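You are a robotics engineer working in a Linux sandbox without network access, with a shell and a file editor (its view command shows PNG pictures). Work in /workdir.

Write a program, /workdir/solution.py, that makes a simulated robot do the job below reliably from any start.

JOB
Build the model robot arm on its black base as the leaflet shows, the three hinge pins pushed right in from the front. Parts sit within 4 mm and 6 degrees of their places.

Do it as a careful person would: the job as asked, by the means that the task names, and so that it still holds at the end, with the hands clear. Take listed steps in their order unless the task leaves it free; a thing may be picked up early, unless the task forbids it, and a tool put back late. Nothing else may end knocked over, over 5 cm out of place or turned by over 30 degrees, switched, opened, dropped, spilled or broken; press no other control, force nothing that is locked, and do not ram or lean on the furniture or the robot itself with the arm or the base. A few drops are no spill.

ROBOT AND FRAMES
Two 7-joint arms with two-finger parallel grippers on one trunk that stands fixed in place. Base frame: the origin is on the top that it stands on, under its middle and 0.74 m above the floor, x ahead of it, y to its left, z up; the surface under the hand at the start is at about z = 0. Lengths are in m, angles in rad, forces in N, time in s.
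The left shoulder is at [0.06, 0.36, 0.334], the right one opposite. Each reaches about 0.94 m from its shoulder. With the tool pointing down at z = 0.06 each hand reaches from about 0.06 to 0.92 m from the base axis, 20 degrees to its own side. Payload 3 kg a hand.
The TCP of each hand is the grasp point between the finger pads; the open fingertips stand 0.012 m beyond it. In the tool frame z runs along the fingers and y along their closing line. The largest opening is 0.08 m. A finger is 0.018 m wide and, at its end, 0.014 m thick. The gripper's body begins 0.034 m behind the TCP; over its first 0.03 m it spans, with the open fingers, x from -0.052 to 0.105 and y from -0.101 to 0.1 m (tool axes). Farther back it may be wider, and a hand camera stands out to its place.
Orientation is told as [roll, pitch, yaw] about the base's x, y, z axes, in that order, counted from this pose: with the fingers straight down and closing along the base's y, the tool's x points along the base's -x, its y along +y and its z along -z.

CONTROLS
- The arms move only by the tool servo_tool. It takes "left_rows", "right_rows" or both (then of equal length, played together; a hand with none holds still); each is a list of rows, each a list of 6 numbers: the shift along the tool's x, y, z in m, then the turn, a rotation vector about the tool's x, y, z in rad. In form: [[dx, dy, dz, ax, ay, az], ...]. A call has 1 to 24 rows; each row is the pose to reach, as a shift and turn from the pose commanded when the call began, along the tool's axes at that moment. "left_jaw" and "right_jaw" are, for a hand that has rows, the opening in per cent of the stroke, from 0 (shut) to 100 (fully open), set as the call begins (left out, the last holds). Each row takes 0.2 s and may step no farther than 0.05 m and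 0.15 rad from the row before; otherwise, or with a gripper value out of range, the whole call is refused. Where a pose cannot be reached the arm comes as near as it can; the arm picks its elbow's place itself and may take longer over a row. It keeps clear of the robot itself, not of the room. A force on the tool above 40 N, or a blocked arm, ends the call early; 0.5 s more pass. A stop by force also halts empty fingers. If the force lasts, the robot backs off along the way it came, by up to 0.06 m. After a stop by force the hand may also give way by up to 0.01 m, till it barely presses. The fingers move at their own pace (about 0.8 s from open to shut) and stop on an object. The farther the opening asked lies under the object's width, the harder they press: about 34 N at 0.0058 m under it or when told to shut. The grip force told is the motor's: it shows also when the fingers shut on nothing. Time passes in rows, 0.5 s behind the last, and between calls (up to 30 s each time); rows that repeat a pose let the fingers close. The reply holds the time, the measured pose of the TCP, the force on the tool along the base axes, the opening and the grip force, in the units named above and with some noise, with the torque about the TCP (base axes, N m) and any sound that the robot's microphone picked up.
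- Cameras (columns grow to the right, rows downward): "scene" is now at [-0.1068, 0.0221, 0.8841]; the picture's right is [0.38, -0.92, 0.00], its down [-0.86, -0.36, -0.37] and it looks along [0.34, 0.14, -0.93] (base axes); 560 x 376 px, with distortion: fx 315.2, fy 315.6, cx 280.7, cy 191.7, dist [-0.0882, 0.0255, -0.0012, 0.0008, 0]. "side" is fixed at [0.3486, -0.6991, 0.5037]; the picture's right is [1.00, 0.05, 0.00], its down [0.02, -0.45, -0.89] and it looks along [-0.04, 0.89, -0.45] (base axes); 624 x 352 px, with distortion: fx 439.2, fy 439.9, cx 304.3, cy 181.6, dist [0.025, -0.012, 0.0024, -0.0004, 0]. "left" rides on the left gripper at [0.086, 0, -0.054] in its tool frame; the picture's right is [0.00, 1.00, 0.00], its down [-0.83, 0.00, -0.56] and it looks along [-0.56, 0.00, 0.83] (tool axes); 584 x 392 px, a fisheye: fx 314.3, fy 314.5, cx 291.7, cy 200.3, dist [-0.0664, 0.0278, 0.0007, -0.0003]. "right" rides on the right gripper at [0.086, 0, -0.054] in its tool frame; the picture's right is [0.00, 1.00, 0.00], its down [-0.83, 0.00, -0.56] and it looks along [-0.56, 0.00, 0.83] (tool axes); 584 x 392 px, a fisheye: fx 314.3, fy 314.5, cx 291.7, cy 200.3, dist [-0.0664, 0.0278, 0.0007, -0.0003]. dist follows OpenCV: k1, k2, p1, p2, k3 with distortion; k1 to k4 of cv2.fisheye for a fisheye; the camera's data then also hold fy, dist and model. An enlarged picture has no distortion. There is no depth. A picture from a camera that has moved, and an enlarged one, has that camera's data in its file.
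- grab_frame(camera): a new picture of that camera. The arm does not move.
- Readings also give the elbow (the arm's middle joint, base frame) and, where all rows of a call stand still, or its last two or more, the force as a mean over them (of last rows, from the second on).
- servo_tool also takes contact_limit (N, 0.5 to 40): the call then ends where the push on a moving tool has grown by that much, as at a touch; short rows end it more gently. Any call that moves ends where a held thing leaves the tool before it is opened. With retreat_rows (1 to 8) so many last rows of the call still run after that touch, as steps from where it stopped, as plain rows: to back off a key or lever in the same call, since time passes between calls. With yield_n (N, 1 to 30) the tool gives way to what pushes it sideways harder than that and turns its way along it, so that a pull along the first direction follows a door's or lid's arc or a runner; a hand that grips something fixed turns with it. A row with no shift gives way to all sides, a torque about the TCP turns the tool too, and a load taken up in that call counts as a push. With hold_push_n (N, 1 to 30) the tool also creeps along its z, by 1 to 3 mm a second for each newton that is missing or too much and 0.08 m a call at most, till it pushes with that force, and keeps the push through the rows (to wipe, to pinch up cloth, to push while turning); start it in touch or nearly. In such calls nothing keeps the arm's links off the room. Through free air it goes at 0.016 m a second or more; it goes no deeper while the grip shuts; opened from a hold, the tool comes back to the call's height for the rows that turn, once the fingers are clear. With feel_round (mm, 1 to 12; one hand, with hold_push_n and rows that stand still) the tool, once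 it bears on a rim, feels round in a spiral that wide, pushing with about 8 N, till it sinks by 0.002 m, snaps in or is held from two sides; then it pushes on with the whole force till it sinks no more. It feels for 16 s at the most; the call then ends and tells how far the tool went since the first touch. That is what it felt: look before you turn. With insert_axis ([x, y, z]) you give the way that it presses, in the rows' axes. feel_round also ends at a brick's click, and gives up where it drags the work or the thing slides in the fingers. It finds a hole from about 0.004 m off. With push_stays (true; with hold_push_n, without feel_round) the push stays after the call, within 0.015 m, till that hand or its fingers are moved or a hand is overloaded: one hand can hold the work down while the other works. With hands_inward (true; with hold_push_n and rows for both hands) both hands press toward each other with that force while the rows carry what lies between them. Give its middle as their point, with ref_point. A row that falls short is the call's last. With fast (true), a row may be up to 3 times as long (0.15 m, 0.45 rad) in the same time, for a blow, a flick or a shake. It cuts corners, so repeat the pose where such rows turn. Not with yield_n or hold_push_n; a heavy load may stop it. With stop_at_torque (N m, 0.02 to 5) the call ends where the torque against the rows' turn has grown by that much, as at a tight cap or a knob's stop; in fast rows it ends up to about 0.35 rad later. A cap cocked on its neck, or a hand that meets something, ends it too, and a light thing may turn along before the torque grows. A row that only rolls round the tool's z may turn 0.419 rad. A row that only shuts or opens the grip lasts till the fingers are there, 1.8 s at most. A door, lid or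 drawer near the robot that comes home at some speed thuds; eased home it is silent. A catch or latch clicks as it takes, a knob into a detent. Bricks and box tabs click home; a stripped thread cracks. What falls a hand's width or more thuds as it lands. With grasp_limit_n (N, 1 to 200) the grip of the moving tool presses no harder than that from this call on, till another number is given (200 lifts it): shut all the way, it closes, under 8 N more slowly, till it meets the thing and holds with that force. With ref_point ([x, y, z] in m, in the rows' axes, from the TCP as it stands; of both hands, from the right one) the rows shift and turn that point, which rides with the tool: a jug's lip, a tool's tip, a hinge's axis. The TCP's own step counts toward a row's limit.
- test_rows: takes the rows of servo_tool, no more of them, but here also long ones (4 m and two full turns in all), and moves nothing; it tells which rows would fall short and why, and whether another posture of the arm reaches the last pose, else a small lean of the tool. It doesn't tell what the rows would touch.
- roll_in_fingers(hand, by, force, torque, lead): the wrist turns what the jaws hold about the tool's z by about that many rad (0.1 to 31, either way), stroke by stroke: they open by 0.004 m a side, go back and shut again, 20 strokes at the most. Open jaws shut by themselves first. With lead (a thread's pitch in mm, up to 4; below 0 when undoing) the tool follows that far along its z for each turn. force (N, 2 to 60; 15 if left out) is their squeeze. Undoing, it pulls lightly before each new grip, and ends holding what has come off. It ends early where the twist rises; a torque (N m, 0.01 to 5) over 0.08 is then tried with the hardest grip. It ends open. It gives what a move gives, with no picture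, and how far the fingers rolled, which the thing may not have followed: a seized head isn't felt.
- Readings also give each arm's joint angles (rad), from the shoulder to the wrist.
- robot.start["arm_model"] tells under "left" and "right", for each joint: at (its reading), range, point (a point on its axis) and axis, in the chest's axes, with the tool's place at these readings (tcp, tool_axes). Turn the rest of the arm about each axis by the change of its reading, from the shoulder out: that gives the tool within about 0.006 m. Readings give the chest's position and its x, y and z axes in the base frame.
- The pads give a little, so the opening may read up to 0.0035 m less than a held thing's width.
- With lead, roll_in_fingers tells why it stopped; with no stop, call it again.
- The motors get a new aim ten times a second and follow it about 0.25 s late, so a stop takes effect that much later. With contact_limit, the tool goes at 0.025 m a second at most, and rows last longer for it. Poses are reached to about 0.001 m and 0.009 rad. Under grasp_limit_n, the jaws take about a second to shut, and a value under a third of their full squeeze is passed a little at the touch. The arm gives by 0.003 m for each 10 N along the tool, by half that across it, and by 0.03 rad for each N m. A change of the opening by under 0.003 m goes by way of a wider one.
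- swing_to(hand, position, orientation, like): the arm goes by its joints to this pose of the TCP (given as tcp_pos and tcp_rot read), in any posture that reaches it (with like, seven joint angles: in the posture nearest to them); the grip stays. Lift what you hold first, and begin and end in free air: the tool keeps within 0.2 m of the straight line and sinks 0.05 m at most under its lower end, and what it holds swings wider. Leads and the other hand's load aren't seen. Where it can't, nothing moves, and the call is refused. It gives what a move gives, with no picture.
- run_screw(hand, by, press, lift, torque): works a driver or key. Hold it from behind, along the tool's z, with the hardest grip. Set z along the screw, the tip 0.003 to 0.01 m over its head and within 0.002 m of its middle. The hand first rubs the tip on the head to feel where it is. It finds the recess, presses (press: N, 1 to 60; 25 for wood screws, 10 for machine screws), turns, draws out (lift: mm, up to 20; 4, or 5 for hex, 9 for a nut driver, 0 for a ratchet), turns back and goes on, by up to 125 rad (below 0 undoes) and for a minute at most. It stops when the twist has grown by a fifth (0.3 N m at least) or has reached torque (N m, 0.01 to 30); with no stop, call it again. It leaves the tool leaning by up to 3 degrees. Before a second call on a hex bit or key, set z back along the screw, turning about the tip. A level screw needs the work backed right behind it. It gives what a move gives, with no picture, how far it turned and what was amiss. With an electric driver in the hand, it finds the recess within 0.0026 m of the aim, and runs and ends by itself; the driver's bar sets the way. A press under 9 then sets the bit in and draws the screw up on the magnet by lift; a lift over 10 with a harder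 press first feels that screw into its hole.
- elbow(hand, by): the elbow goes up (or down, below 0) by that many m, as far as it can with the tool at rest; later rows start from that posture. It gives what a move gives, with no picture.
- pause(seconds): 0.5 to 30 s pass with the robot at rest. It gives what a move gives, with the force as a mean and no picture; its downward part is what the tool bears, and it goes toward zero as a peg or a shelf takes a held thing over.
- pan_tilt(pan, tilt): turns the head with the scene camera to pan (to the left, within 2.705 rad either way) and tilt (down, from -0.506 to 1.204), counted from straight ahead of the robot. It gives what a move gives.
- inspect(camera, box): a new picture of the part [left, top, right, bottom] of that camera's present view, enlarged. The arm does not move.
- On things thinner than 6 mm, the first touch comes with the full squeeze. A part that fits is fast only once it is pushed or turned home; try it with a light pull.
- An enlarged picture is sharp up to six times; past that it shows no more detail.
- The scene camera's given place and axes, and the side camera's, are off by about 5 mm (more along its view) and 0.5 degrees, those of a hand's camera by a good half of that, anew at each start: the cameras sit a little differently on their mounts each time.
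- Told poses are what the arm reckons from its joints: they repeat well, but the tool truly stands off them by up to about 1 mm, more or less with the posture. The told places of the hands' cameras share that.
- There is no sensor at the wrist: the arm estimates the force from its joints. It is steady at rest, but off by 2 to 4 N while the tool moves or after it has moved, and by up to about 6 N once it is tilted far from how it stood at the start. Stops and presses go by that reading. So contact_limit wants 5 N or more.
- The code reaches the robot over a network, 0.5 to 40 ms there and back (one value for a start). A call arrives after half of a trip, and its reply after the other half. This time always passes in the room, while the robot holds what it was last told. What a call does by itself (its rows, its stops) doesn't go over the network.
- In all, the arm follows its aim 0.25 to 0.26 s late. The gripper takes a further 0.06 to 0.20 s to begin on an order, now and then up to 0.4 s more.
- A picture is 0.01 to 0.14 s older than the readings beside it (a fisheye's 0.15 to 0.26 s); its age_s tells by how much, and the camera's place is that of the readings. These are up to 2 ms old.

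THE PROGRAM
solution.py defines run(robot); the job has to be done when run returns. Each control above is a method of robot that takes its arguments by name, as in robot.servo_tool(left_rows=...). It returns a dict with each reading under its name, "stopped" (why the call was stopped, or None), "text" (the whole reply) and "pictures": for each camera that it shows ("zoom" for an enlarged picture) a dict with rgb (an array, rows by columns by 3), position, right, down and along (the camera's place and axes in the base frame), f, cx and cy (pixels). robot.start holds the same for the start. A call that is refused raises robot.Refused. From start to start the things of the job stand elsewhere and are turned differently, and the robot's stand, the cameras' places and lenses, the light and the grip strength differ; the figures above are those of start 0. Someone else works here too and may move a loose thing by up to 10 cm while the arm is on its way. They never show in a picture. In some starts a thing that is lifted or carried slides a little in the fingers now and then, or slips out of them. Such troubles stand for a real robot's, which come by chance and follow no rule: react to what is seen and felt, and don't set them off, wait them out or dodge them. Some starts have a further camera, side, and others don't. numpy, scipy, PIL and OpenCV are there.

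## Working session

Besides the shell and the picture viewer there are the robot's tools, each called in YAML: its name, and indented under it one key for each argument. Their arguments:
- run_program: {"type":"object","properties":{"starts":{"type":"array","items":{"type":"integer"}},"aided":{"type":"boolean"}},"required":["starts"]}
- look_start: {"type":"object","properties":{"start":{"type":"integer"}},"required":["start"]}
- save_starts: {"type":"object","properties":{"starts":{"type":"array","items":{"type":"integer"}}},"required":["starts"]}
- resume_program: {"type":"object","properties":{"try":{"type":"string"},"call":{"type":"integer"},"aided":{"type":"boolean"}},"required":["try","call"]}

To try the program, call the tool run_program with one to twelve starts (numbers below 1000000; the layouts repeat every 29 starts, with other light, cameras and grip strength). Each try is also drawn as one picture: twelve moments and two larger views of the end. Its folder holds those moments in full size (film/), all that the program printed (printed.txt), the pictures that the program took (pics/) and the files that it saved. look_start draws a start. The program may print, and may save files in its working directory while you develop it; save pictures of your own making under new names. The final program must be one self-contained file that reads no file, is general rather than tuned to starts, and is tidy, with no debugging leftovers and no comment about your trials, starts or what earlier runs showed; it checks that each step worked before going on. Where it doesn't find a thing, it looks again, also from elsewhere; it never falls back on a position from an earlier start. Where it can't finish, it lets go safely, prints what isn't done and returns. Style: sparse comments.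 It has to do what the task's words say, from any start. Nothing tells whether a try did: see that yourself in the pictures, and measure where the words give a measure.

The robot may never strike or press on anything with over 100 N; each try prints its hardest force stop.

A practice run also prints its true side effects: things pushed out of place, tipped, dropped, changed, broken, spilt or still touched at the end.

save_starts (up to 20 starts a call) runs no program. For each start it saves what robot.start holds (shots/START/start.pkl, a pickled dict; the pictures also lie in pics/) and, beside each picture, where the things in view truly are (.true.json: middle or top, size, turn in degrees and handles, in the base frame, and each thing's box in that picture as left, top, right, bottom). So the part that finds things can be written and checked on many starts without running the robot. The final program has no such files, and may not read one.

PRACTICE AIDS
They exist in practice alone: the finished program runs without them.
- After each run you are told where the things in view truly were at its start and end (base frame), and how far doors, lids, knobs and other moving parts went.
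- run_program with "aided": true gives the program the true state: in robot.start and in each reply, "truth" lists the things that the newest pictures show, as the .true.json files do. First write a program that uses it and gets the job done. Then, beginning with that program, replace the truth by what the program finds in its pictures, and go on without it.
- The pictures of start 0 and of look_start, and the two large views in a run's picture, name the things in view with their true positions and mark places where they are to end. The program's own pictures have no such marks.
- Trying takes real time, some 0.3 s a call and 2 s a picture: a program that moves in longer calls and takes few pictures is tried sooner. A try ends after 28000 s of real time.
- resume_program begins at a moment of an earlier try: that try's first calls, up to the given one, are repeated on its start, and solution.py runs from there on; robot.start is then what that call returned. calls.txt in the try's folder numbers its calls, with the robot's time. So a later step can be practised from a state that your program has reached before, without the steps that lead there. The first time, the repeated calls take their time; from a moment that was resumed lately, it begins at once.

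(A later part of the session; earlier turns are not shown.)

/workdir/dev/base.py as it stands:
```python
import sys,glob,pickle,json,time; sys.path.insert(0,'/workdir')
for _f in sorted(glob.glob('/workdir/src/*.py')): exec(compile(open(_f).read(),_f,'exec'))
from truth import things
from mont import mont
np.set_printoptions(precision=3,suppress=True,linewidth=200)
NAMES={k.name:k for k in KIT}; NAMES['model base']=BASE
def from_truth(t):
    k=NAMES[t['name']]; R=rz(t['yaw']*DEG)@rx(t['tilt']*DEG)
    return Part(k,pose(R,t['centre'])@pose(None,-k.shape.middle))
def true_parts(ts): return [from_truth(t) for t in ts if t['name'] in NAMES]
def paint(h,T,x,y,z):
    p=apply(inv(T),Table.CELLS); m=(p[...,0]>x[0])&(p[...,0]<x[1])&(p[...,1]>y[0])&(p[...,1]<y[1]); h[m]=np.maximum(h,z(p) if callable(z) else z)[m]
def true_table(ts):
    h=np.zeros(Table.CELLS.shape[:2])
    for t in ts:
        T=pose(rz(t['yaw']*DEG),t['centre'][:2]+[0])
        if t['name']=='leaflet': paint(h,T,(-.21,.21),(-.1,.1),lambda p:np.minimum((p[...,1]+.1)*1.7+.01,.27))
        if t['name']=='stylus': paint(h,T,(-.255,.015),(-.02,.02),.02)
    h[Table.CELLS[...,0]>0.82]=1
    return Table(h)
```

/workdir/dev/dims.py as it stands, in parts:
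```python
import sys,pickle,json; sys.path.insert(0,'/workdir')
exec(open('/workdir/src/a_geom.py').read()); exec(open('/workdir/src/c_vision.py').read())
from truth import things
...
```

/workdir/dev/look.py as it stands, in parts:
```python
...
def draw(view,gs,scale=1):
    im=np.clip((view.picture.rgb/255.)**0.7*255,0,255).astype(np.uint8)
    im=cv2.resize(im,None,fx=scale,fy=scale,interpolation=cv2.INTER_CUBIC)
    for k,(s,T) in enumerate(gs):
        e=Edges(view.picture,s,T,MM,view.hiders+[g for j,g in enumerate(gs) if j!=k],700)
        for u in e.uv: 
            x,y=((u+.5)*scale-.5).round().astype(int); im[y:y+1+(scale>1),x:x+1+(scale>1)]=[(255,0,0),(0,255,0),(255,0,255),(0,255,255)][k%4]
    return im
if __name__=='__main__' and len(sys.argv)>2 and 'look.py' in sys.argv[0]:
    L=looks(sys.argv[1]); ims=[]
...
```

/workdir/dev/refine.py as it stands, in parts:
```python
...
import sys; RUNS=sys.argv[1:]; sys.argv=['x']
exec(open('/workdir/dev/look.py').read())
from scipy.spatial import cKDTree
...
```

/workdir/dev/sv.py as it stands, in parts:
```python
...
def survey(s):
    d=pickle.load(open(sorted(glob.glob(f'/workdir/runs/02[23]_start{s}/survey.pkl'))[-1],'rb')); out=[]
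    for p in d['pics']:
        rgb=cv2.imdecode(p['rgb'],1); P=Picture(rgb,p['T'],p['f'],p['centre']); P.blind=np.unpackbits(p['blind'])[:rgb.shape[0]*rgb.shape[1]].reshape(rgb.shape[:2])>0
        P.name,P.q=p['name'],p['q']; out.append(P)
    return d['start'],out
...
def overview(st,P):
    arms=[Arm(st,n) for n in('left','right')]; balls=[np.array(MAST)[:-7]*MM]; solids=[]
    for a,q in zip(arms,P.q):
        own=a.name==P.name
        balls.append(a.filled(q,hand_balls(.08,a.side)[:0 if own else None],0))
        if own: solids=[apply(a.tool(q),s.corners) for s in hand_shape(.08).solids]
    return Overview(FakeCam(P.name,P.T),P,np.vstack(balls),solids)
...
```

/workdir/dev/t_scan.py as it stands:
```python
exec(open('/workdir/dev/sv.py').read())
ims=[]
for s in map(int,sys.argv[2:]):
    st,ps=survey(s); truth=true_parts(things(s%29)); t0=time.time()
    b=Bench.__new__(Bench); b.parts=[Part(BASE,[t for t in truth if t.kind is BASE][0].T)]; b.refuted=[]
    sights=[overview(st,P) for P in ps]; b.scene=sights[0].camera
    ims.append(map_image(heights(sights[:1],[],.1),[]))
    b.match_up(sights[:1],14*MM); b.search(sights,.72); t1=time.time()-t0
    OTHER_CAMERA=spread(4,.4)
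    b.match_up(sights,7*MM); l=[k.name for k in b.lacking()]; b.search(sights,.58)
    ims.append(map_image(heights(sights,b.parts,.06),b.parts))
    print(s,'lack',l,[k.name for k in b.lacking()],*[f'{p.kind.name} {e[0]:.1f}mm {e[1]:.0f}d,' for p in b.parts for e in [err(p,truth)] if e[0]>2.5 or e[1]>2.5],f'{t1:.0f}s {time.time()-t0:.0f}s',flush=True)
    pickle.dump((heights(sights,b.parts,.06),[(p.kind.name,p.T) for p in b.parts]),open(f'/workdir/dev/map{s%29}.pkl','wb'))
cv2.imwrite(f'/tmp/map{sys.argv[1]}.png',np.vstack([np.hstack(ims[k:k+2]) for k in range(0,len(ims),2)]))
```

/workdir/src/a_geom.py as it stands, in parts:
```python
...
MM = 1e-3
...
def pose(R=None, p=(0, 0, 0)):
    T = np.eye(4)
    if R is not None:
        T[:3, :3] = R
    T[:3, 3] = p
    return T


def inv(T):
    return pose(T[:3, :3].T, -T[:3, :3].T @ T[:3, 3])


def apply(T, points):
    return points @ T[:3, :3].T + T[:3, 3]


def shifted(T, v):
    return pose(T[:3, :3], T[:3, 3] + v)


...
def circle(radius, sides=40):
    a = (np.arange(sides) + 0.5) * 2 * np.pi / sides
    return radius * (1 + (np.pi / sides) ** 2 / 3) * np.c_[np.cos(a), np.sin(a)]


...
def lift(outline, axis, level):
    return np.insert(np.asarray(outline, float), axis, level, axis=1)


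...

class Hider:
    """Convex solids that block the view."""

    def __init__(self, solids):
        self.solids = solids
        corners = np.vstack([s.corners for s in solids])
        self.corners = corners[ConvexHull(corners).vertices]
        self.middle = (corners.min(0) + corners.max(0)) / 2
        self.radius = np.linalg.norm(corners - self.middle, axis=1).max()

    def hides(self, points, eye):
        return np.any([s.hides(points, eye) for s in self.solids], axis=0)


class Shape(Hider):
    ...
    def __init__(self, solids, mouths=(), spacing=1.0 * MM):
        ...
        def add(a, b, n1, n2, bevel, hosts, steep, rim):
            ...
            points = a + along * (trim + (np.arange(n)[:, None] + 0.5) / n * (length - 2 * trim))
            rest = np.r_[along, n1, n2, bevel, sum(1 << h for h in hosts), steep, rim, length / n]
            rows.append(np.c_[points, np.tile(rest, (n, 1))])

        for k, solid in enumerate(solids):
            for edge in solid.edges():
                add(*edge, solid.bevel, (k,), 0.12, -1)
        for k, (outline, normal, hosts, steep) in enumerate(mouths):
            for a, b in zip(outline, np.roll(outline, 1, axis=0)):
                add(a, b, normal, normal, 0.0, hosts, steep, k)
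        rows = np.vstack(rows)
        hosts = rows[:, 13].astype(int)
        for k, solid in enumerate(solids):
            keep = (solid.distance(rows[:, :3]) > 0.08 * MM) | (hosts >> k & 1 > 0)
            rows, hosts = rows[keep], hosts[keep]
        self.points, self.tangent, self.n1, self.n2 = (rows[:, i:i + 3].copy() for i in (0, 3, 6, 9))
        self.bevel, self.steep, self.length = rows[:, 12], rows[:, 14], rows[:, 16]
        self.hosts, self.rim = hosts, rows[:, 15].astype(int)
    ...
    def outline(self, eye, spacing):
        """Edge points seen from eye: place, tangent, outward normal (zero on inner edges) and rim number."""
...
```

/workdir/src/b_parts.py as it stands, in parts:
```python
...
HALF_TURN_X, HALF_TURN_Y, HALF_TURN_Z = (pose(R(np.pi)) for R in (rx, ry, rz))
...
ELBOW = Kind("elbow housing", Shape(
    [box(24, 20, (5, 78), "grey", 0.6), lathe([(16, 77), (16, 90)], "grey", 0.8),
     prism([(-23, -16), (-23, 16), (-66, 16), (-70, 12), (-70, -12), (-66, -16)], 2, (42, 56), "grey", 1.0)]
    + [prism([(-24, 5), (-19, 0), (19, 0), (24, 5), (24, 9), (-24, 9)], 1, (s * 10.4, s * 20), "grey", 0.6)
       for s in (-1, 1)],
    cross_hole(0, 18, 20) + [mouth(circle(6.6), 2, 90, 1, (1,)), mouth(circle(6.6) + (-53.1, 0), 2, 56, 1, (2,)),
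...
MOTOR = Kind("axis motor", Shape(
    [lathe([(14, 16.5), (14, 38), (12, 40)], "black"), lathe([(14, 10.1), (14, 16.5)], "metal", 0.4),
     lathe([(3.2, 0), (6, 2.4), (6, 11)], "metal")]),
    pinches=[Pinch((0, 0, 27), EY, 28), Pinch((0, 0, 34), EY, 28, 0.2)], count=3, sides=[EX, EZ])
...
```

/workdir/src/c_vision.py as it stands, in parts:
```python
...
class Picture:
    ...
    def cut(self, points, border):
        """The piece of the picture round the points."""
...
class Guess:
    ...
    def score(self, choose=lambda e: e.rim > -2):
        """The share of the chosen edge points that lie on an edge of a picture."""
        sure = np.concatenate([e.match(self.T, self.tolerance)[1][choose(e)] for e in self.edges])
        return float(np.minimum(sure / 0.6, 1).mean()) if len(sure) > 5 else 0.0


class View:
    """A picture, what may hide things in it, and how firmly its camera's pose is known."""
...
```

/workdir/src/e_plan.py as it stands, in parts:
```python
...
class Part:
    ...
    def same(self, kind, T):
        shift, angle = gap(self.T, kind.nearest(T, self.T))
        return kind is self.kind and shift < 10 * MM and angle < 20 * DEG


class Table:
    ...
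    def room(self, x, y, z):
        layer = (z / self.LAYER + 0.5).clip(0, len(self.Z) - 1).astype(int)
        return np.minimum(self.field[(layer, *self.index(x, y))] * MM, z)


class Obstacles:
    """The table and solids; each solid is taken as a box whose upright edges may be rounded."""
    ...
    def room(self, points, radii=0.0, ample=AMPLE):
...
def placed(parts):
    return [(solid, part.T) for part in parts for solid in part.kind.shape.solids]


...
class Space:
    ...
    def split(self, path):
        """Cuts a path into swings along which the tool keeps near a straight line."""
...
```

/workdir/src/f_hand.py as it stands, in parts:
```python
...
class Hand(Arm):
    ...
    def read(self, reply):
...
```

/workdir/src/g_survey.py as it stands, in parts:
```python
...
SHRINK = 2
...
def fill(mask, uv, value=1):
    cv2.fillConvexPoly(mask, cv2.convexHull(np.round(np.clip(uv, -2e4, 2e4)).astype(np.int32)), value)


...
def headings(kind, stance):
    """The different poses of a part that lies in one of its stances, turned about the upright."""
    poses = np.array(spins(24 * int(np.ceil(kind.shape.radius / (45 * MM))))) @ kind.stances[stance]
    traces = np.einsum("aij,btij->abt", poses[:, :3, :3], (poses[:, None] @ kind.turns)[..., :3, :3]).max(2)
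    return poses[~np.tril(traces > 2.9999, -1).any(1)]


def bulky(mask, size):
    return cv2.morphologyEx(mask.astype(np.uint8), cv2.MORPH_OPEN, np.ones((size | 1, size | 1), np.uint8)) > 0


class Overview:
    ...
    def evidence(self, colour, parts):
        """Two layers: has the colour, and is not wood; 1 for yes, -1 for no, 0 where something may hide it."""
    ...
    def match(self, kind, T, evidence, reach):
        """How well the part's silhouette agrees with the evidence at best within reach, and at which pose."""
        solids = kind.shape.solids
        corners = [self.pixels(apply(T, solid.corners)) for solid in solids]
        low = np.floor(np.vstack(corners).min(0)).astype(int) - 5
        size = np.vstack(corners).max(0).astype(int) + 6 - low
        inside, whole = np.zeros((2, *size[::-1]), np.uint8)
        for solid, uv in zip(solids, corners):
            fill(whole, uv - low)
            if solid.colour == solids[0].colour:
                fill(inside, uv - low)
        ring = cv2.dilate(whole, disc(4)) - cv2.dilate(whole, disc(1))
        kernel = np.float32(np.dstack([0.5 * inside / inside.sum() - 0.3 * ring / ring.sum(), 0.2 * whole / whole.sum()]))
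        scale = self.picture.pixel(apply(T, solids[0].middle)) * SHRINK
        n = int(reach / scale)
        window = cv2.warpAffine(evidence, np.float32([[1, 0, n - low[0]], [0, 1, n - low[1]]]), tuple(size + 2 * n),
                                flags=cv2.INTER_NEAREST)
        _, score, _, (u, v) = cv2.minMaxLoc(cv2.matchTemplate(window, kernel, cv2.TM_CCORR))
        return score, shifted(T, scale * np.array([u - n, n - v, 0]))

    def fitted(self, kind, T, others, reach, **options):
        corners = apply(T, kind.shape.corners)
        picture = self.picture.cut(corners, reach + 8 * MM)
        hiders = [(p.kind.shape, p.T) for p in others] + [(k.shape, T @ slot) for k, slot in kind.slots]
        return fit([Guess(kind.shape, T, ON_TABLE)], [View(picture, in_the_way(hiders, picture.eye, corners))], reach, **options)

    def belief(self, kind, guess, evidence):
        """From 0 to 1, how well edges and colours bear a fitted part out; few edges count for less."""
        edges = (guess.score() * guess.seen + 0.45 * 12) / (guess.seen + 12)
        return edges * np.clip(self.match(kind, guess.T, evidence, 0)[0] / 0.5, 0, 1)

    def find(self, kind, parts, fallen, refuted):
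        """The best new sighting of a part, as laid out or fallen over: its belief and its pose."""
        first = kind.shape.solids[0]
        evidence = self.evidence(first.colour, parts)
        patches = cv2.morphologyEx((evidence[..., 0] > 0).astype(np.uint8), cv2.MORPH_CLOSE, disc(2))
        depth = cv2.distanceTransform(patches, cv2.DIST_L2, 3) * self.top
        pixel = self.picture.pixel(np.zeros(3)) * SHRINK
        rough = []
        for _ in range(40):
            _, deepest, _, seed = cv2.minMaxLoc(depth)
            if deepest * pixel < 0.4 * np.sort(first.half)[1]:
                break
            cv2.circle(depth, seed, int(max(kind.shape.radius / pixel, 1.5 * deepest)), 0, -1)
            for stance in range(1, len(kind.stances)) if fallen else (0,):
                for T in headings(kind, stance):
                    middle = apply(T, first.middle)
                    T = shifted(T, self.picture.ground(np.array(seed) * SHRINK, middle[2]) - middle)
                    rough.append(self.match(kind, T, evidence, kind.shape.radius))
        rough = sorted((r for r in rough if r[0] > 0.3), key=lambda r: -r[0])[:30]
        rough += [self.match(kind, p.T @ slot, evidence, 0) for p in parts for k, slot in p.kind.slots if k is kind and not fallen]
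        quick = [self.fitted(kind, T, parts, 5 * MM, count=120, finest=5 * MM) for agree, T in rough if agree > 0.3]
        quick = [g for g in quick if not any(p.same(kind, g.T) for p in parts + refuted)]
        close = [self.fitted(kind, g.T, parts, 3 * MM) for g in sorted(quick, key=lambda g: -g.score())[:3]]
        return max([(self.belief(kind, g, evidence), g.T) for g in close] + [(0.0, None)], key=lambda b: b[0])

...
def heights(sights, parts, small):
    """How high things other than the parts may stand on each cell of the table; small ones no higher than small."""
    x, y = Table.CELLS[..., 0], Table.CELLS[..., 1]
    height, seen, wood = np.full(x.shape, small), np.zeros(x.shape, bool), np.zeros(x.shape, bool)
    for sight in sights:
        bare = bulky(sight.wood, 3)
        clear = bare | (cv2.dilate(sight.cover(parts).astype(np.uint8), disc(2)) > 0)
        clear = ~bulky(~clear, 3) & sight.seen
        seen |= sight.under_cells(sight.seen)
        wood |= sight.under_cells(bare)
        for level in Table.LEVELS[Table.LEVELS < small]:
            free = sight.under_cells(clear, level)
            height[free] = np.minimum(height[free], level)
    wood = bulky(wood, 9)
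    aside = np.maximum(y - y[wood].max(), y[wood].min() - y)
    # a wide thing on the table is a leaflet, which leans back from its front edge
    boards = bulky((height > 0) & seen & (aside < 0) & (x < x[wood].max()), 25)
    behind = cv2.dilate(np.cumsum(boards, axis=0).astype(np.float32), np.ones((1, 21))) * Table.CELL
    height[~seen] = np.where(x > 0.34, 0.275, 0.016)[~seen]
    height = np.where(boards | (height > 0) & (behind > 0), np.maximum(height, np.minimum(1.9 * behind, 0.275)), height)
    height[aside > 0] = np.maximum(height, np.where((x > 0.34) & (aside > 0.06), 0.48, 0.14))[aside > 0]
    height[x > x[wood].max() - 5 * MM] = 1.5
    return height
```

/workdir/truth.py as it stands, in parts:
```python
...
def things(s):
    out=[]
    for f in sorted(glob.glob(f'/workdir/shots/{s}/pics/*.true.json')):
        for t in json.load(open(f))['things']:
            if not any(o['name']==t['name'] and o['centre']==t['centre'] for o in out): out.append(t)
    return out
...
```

View /tmp/a.png

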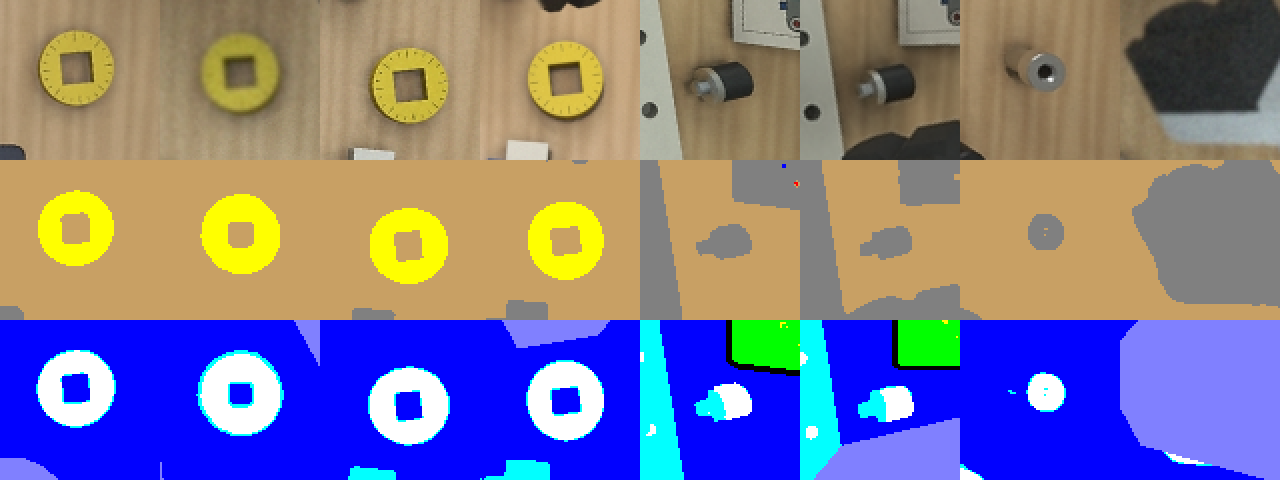

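```bash
cd /workdir && export OMP_NUM_THREADS=1 OPENBLAS_NUM_THREADS=1 && python - <<'E'
p='/workdir/src/g_survey.py'; s=open(p).read()
s=s.replace("if deepest * pixel < 0.4 * np.sort(first.half)[1]:","if deepest * pixel < min(0.3 * np.sort(first.half)[1], 7 * MM):")
s=s.replace("[0] / 0.5, 0, 1)","[0] / 0.45, 0, 1)")
open(p,'w').write(s)
E
(python dev/t_scan.py 0 0 1 2 3 4 6 & python dev/t_scan.py 1 7 8 9 39 51 46; wait); python -c "
import cv2,numpy as np
a=np.hstack([cv2.imread('/tmp/map0.png'),cv2.imread('/tmp/map1.png')]); cv2.imwrite('/tmp/a.png',cv2.resize(a,None,fx=.7,fy=.7,interpolation=cv2.INTER_AREA))"
```

```text
7 lack [] [] parts rack 2.6mm 1d, axis motor 2.5mm 0d, 18s 19s
0 lack ['hinge pin'] [] forearm 1.1mm 180d, 20s 23s
8 lack ['hinge pin'] [] 18s 21s
1 lack [] [] axis motor 2.8mm 0d, stylus 3.2mm 0d, axis motor 3.0mm 0d, hinge pin 3.3mm 0d, 18s 18s
9 lack ['hinge pin'] [] 17s 19s
2 lack [] [] wrist housing 2.6mm 0d, axis motor 2.7mm 0d, stylus 3.4mm 0d, 31s 31s
39 lack ['axis motor'] [] turret 2.6mm 1d, axis motor 11.5mm 180d, 20s 22s
3 lack [] [] forearm 2.0mm 180d, tool flange 2.6mm 0d, hinge pin 3.1mm 1d, hinge pin 2.5mm 1d, 16s 17s
51 lack [] [] elbow housing 1.5mm 180d, 29s 30s
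4 lack [] [] stylus 2.6mm 0d, 27s 28s
6 lack [] [] forearm 2.0mm 180d, axis motor 2.5mm 0d, axis motor 2.8mm 0d, axis motor 2.5mm 0d, 17s 17s
46 lack ['hinge pin'] [] 30s 34s
```

View /tmp/a.png

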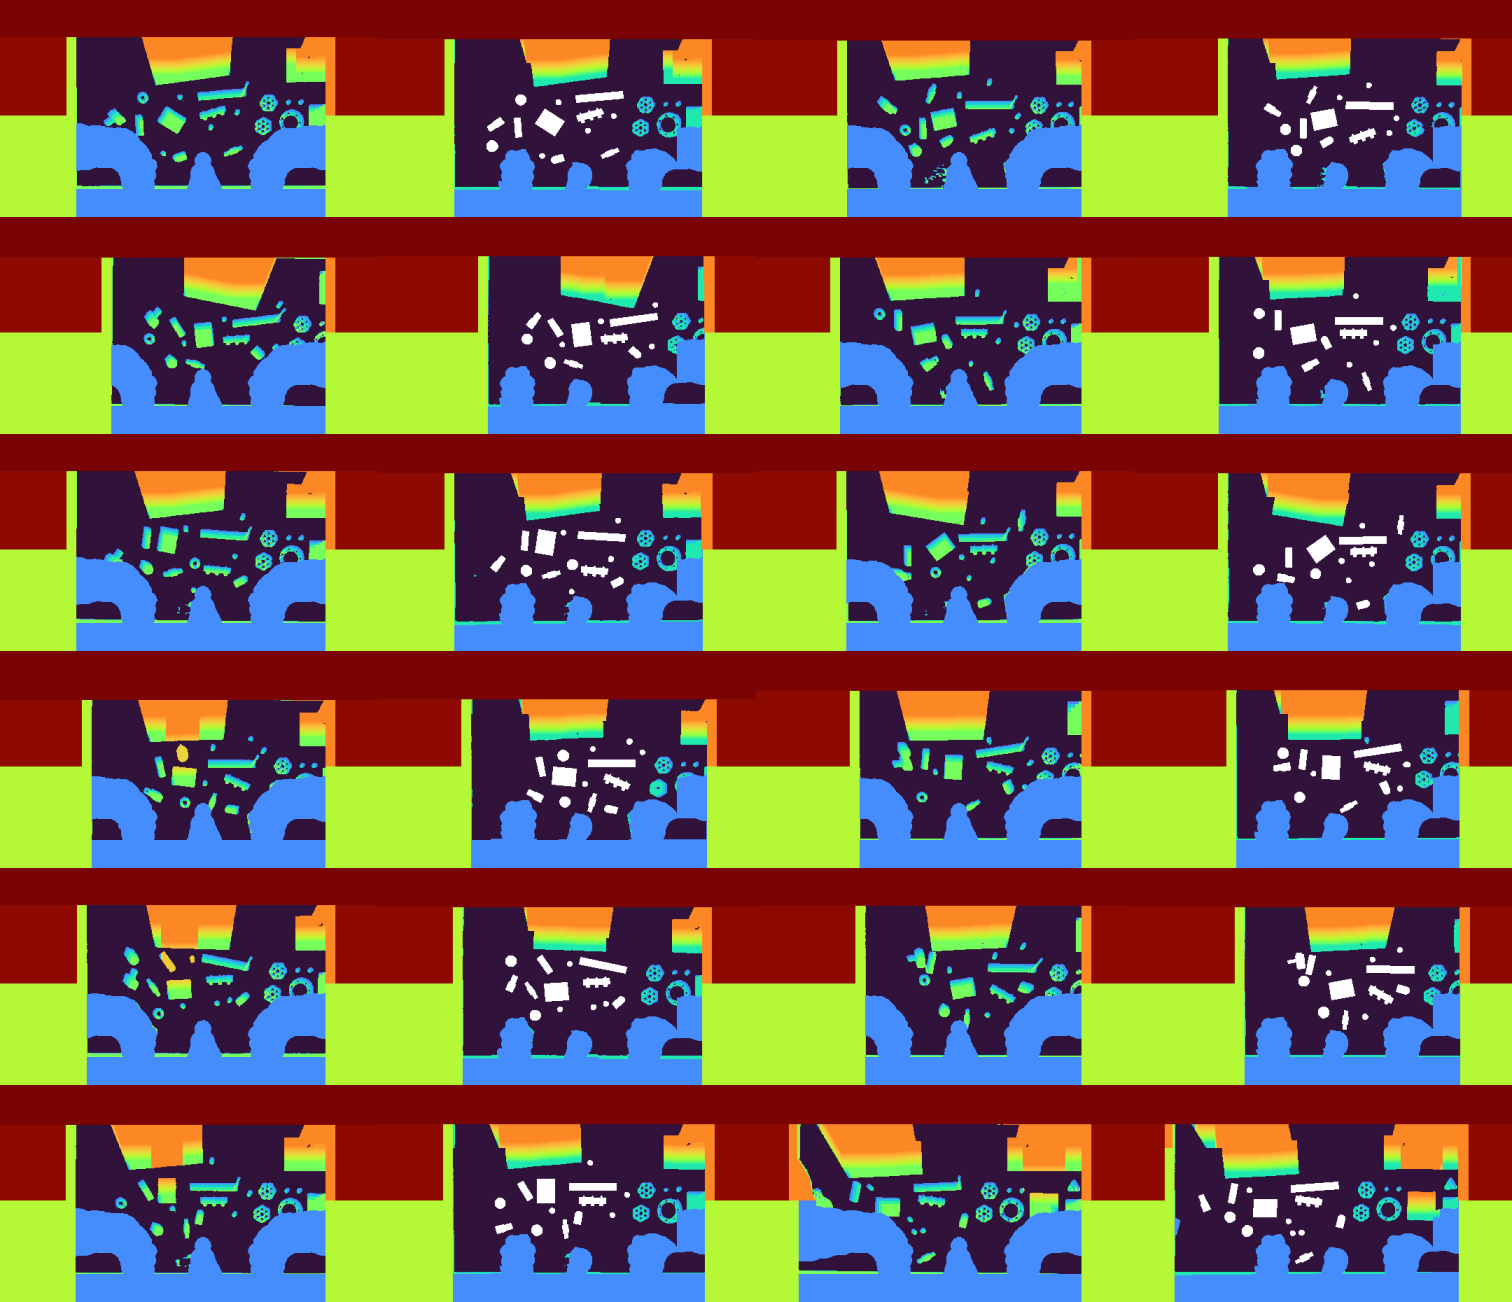

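```bash
cd /workdir && export OMP_NUM_THREADS=1 OPENBLAS_NUM_THREADS=1 && cat > /tmp/v3.py <<'E'
exec(open('/workdir/dev/sv.py').read())
exec(open('/workdir/dev/look.py').read().split("if __name__")[0].split("\n",2)[2])
ims=[]
for s,kind in ((39,MOTOR),(51,ELBOW)):
    st,ps=survey(s); truth=true_parts(things(s%29))
    t=[t for t in truth if t.kind is kind]; t=min(t,key=lambda t:abs(t.T[2,2]))
    for P in (ps[0],ps[2 if s==39 else 1]):
        o=overview(st,P); b,T=o.find(kind,[p for p in truth if p is not t],True,[]); ev=o.evidence(kind.shape.solids[0].colour,[])
        if T is None: continue
        alt=T@pose(None,kind.shape.middle)@HALF_TURN_X@pose(None,-kind.shape.middle)
        for A in (T,alt)[:1+(s==39)]:
            A=o.match(kind,A,ev,.02)[1]
            g=o.fitted(kind,A,[],5*MM); print(s,P.name,g.score(),o.match(kind,g.T,ev,0)[0],g.T[:3,2],apply(g.T,kind.shape.middle),t.middle)
            im=draw(View(P.cut(t.corners,.02)),[(kind.shape,g.T)],3); ims.append(cv2.resize(im,(260,260)))
cv2.imwrite('/tmp/a.png',np.hstack(ims)[...,::-1])
E
python /tmp/v3.py
```

```text
39 scene 0.6814265695201928 0.7042089700698853 [ 0.001 -0.001 -1.   ] [0.3   0.131 0.02 ] [ 0.474 -0.171  0.014]
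39 scene 0.8589454867397371 0.6926353573799133 [-0.001  0.001  1.   ] [0.295 0.13  0.02 ] [ 0.474 -0.171  0.014]
39 right 0.4275771973791247 0.4082096815109253 [ 0.141 -0.99  -0.   ] [ 0.197 -0.29   0.014] [ 0.474 -0.171  0.014]
39 right 0.30249485329347225 0.39048272371292114 [-0.418  0.909  0.001] [ 0.194 -0.295  0.014] [ 0.474 -0.171  0.014]
51 scene 0.8456279916870777 0.9029636979103088 [0.989 0.146 0.009] [0.467 0.238 0.02 ] [0.462 0.23  0.02 ]
51 left 0.836716616725187 0.4099291265010834 [ 0.988  0.154 -0.   ] [0.466 0.23  0.02 ] [0.462 0.23  0.02 ]
```

View /tmp/a.png

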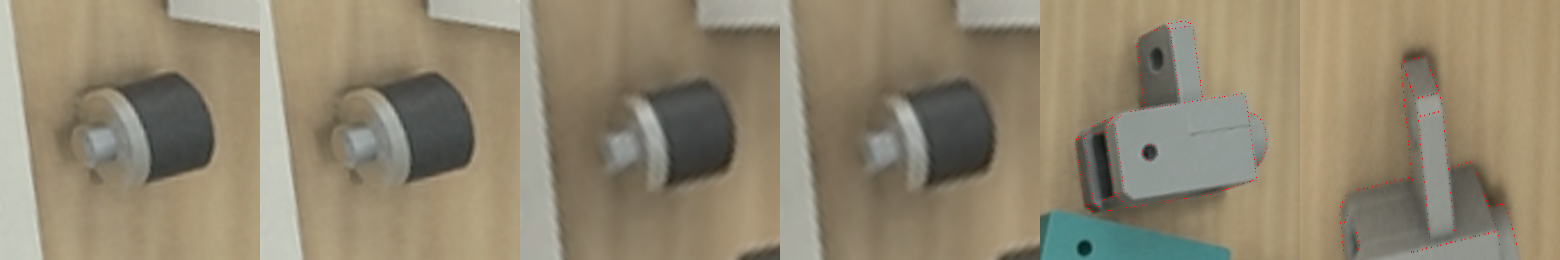

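```bash
cd /workdir && export OMP_NUM_THREADS=1 OPENBLAS_NUM_THREADS=1 && cat > /tmp/v3.py <<'E'
exec(open('/workdir/dev/sv.py').read())
exec(open('/workdir/dev/look.py').read().split("if __name__")[0].split("\n",2)[2])
ims=[]
s,kind=39,MOTOR
st,ps=survey(s); truth=true_parts(things(s%29))
t=[t for t in truth if t.kind is kind]; t=min(t,key=lambda t:abs(t.T[2,2]))
for P in (ps[0],ps[2]):
    o=overview(st,P); ev=o.evidence('black',[]); res=[]
    for T in headings(kind,1):
        a,A=o.match(kind,shifted(T,(t.middle-apply(T,kind.shape.middle))*[1,1,0]),ev,.03)
        q=o.fitted(kind,A,[],5*MM,count=120,finest=5*MM); g=o.fitted(kind,q.T,[],3*MM); res.append((round(a,2),round(q.score(),2),round(g.score(),2),round(o.belief(kind,g,ev),2),g.T[:2,2].round(2),g))
    for r in sorted(res,key=lambda r:-r[1])[:6]: print(r[:5])
    for r in sorted(res,key=lambda r:-r[2])[:3]:
        im=draw(View(P.cut(t.corners,.02)),[(kind.shape,r[5].T)],3); ims.append(cv2.resize(im,(260,260)))
cv2.imwrite('/tmp/a.png',np.hstack(ims)[...,::-1])
E
python /tmp/v3.py
```

```text
(0.39, 0.82, 0.77, np.float64(0.62), array([0.98, 0.22]))
(0.39, 0.74, 0.73, np.float64(0.6), array([0.98, 0.22]))
(0.39, 0.71, 0.69, np.float64(0.56), array([0.97, 0.24]))
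(0.36, 0.68, 0.51, np.float64(0.39), array([ 0.96, -0.26]))
(0.37, 0.65, 0.52, np.float64(0.42), array([-0.98, -0.19]))
(0.39, 0.57, 0.51, np.float64(0.43), array([-0.99, -0.17]))
(0.4, 0.77, 0.76, np.float64(0.63), array([0.98, 0.2 ]))
(0.43, 0.75, 0.46, np.float64(0.34), array([-0.1 ,  0.99]))
(0.37, 0.75, 0.45, np.float64(0.28), array([-0.23,  0.97]))
(0.38, 0.73, 0.61, np.float64(0.41), array([-0.97, -0.23]))
(0.4, 0.67, 0.69, np.float64(0.58), array([0.97, 0.23]))
(0.38, 0.66, 0.71, np.float64(0.58), array([0.98, 0.19]))
```

View /tmp/a.png

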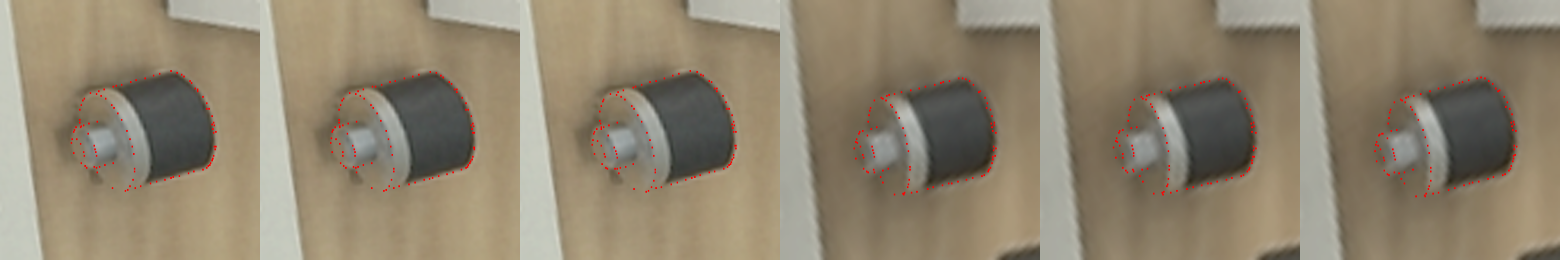

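```bash
cd /workdir && export OMP_NUM_THREADS=1 OPENBLAS_NUM_THREADS=1 && python - <<'E'
p='/workdir/src/a_geom.py'; s=open(p).read()
s=s.replace('''class Hider:''','''def band(radius, level, hosts):
    """The line round a cylinder where its colour changes."""
    return lift(circle(radius), 2, level) * MM, lift(circle(1), 2, 0), hosts, 0.25


class Hider:''',1)
s=s.replace('''            for a, b in zip(outline, np.roll(outline, 1, axis=0)):
                add(a, b, normal, normal, 0.0, hosts, steep, k)''','''            for a, b, n in zip(outline, np.roll(outline, 1, axis=0), np.broadcast_to(normal, outline.shape)):
                add(a, b, n, n, 0.0, hosts, steep, k)''')
open(p,'w').write(s)
p='/workdir/src/b_parts.py'; s=open(p).read()
s=s.replace('''(6, 11)], "metal")]),''','''(6, 11)], "metal")], [band(14, 16.5, (0, 1))]),''')
open(p,'w').write(s)
p='/workdir/src/g_survey.py'; s=open(p).read()
s=s.replace('''        solids = kind.shape.solids
        corners =''','''        first, eye = kind.shape.solids[0], apply(inv(T), self.picture.eye)
        solids = sorted(kind.shape.solids, key=lambda solid: -np.linalg.norm(solid.middle - eye))
        corners =''')
s=s.replace('''            if solid.colour == solids[0].colour:
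                fill(inside, uv - low)
''','''            fill(inside, uv - low, int(solid.colour == first.colour))
''')
s=s.replace("apply(T, solids[0].middle)) * SHRINK","apply(T, first.middle)) * SHRINK")
s=s.replace('''        quick = [self.fitted(kind, T, parts, 5 * MM, count=120, finest=5 * MM) for agree, T in rough if agree > 0.3]
        quick = [g for g in quick if not any(p.same(kind, g.T) for p in parts + refuted)]
        close = [self.fitted(kind, g.T, parts, 3 * MM) for g in sorted(quick, key=lambda g: -g.score())[:3]]
''','''        quick = [(agree, self.fitted(kind, T, parts, 5 * MM, count=120, finest=5 * MM)) for agree, T in rough if agree > 0.3]
        quick = [(agree + g.score(), g.T) for agree, g in quick if not any(p.same(kind, g.T) for p in parts + refuted)]
        close = [self.fitted(kind, T, parts, 3 * MM) for _, T in sorted(quick, key=lambda q: -q[0])[:4]]
''')
s=s.replace('''    wood = bulky(wood, 9)
''','''    wood = bulky(wood, 9)
    height[~bulky((height > 0) & seen, 3)] = 0
''')
open(p,'w').write(s)
E
(python dev/t_scan.py 0 0 1 2 3 4 6 & python dev/t_scan.py 1 7 8 9 39 51 46; wait)
```

```text
0 lack ['hinge pin'] [] forearm 1.2mm 180d, 23s 25s
7 lack [] [] parts rack 2.7mm 1d, axis motor 2.5mm 0d, 24s 26s
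1 lack [] [] axis motor 2.8mm 0d, axis motor 3.0mm 0d, stylus 3.2mm 0d, hinge pin 3.3mm 0d, 18s 18s
8 lack ['hinge pin'] [] 22s 24s
9 lack ['hinge pin'] [] 19s 22s
2 lack [] [] wrist housing 2.6mm 0d, axis motor 2.8mm 0d, stylus 3.5mm 0d, 33s 34s
3 lack [] [] forearm 2.1mm 180d, tool flange 2.7mm 0d, hinge pin 3.2mm 1d, hinge pin 2.7mm 1d, 16s 16s
39 lack ['axis motor'] [] turret 2.5mm 1d, axis motor 11.5mm 180d, 22s 23s
4 lack [] [] 28s 29s
51 lack [] [] elbow housing 1.6mm 180d, 29s 29s
6 lack [] [] forearm 1.9mm 180d, axis motor 2.5mm 0d, axis motor 2.7mm 0d, axis motor 2.6mm 0d, stylus 2.5mm 0d, 13s 14s
46 lack ['hinge pin'] [] 23s 26s
```

```bash
cd /workdir && export OMP_NUM_THREADS=1 OPENBLAS_NUM_THREADS=1 && python - <<'E'
p='/workdir/src/g_survey.py'; s=open(p).read()
s=s.replace('''        rough += [self.match(kind, p.T @ slot''','''        taken = Obstacles(None, placed(parts))
        rough = [r for r in rough if r[0] > 0.3 and taken.room(apply(r[1], kind.shape.points[::25])).min() > -5 * MM]
        rough = sorted(rough, key=lambda r: -r[0])[:30]
        rough += [self.match(kind, p.T @ slot''').replace('''        rough = sorted((r for r in rough if r[0] > 0.3), key=lambda r: -r[0])[:30]
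''','')
open(p,'w').write(s)
E
sed 's/^ims=\[\]/ims=[]; VERB=1/' dev/t_scan.py > /tmp/t.py; python /tmp/t.py 2 39 | tail -12 | cut -c1-200; python /tmp/t.py 2 8 | grep pin | cut -c1-200
```

```text
  found wrist housing scene 0 0.93 [ 0.215 -0.278  0.018] -156.97
  found axis motor right 0 0.86 [ 0.346 -0.4    0.02 ] -0.51
  found pin rest scene 0 0.86 [ 0.331 -0.23   0.008] 77.09
  found axis motor scene 0 0.81 [0.297 0.132 0.02 ] 0.43
  found stylus scene 0 0.81 [ 0.447 -0.353  0.046] -79.20
  found hinge pin scene 0 0.77 [ 0.339 -0.181  0.014] -102.71
  found hinge pin scene 0 0.78 [ 0.328 -0.23   0.014] -101.99
  found hinge pin scene 0 0.78 [ 0.317 -0.279  0.014] -103.04
  found tool flange right 0 0.77 [ 0.209 -0.365  0.018] -4.17
matched [0.97, 0.89, 0.98, 0.95, 0.9, 0.91, 0.9, 0.95, 0.91, 0.83, 0.88, 0.88, 0.75, 0.79, 0.8, 0.88] [array([ 1.99 ,  0.683,  3.281, -0.429,  3.376, -0.992]), array([-4.209,  1.611,  0.677,  2.498,  
  found axis motor scene 1 0.70 [ 0.475 -0.17   0.014] 6.16
39 lack ['axis motor'] [] turret 2.5mm 1d, axis motor 1.3mm 179d, 18s 20s
  found pin rest scene 0 0.90 [ 0.335 -0.095  0.008] 89.91
  found hinge pin right 0 0.82 [ 0.334 -0.044  0.014] -91.06
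  found hinge pin scene 0 0.76 [ 0.332 -0.095  0.014] -89.63
  found hinge pin scene 0 0.70 [ 0.332 -0.145  0.014] -90.07
8 lack ['hinge pin'] [] 16s 18s
```

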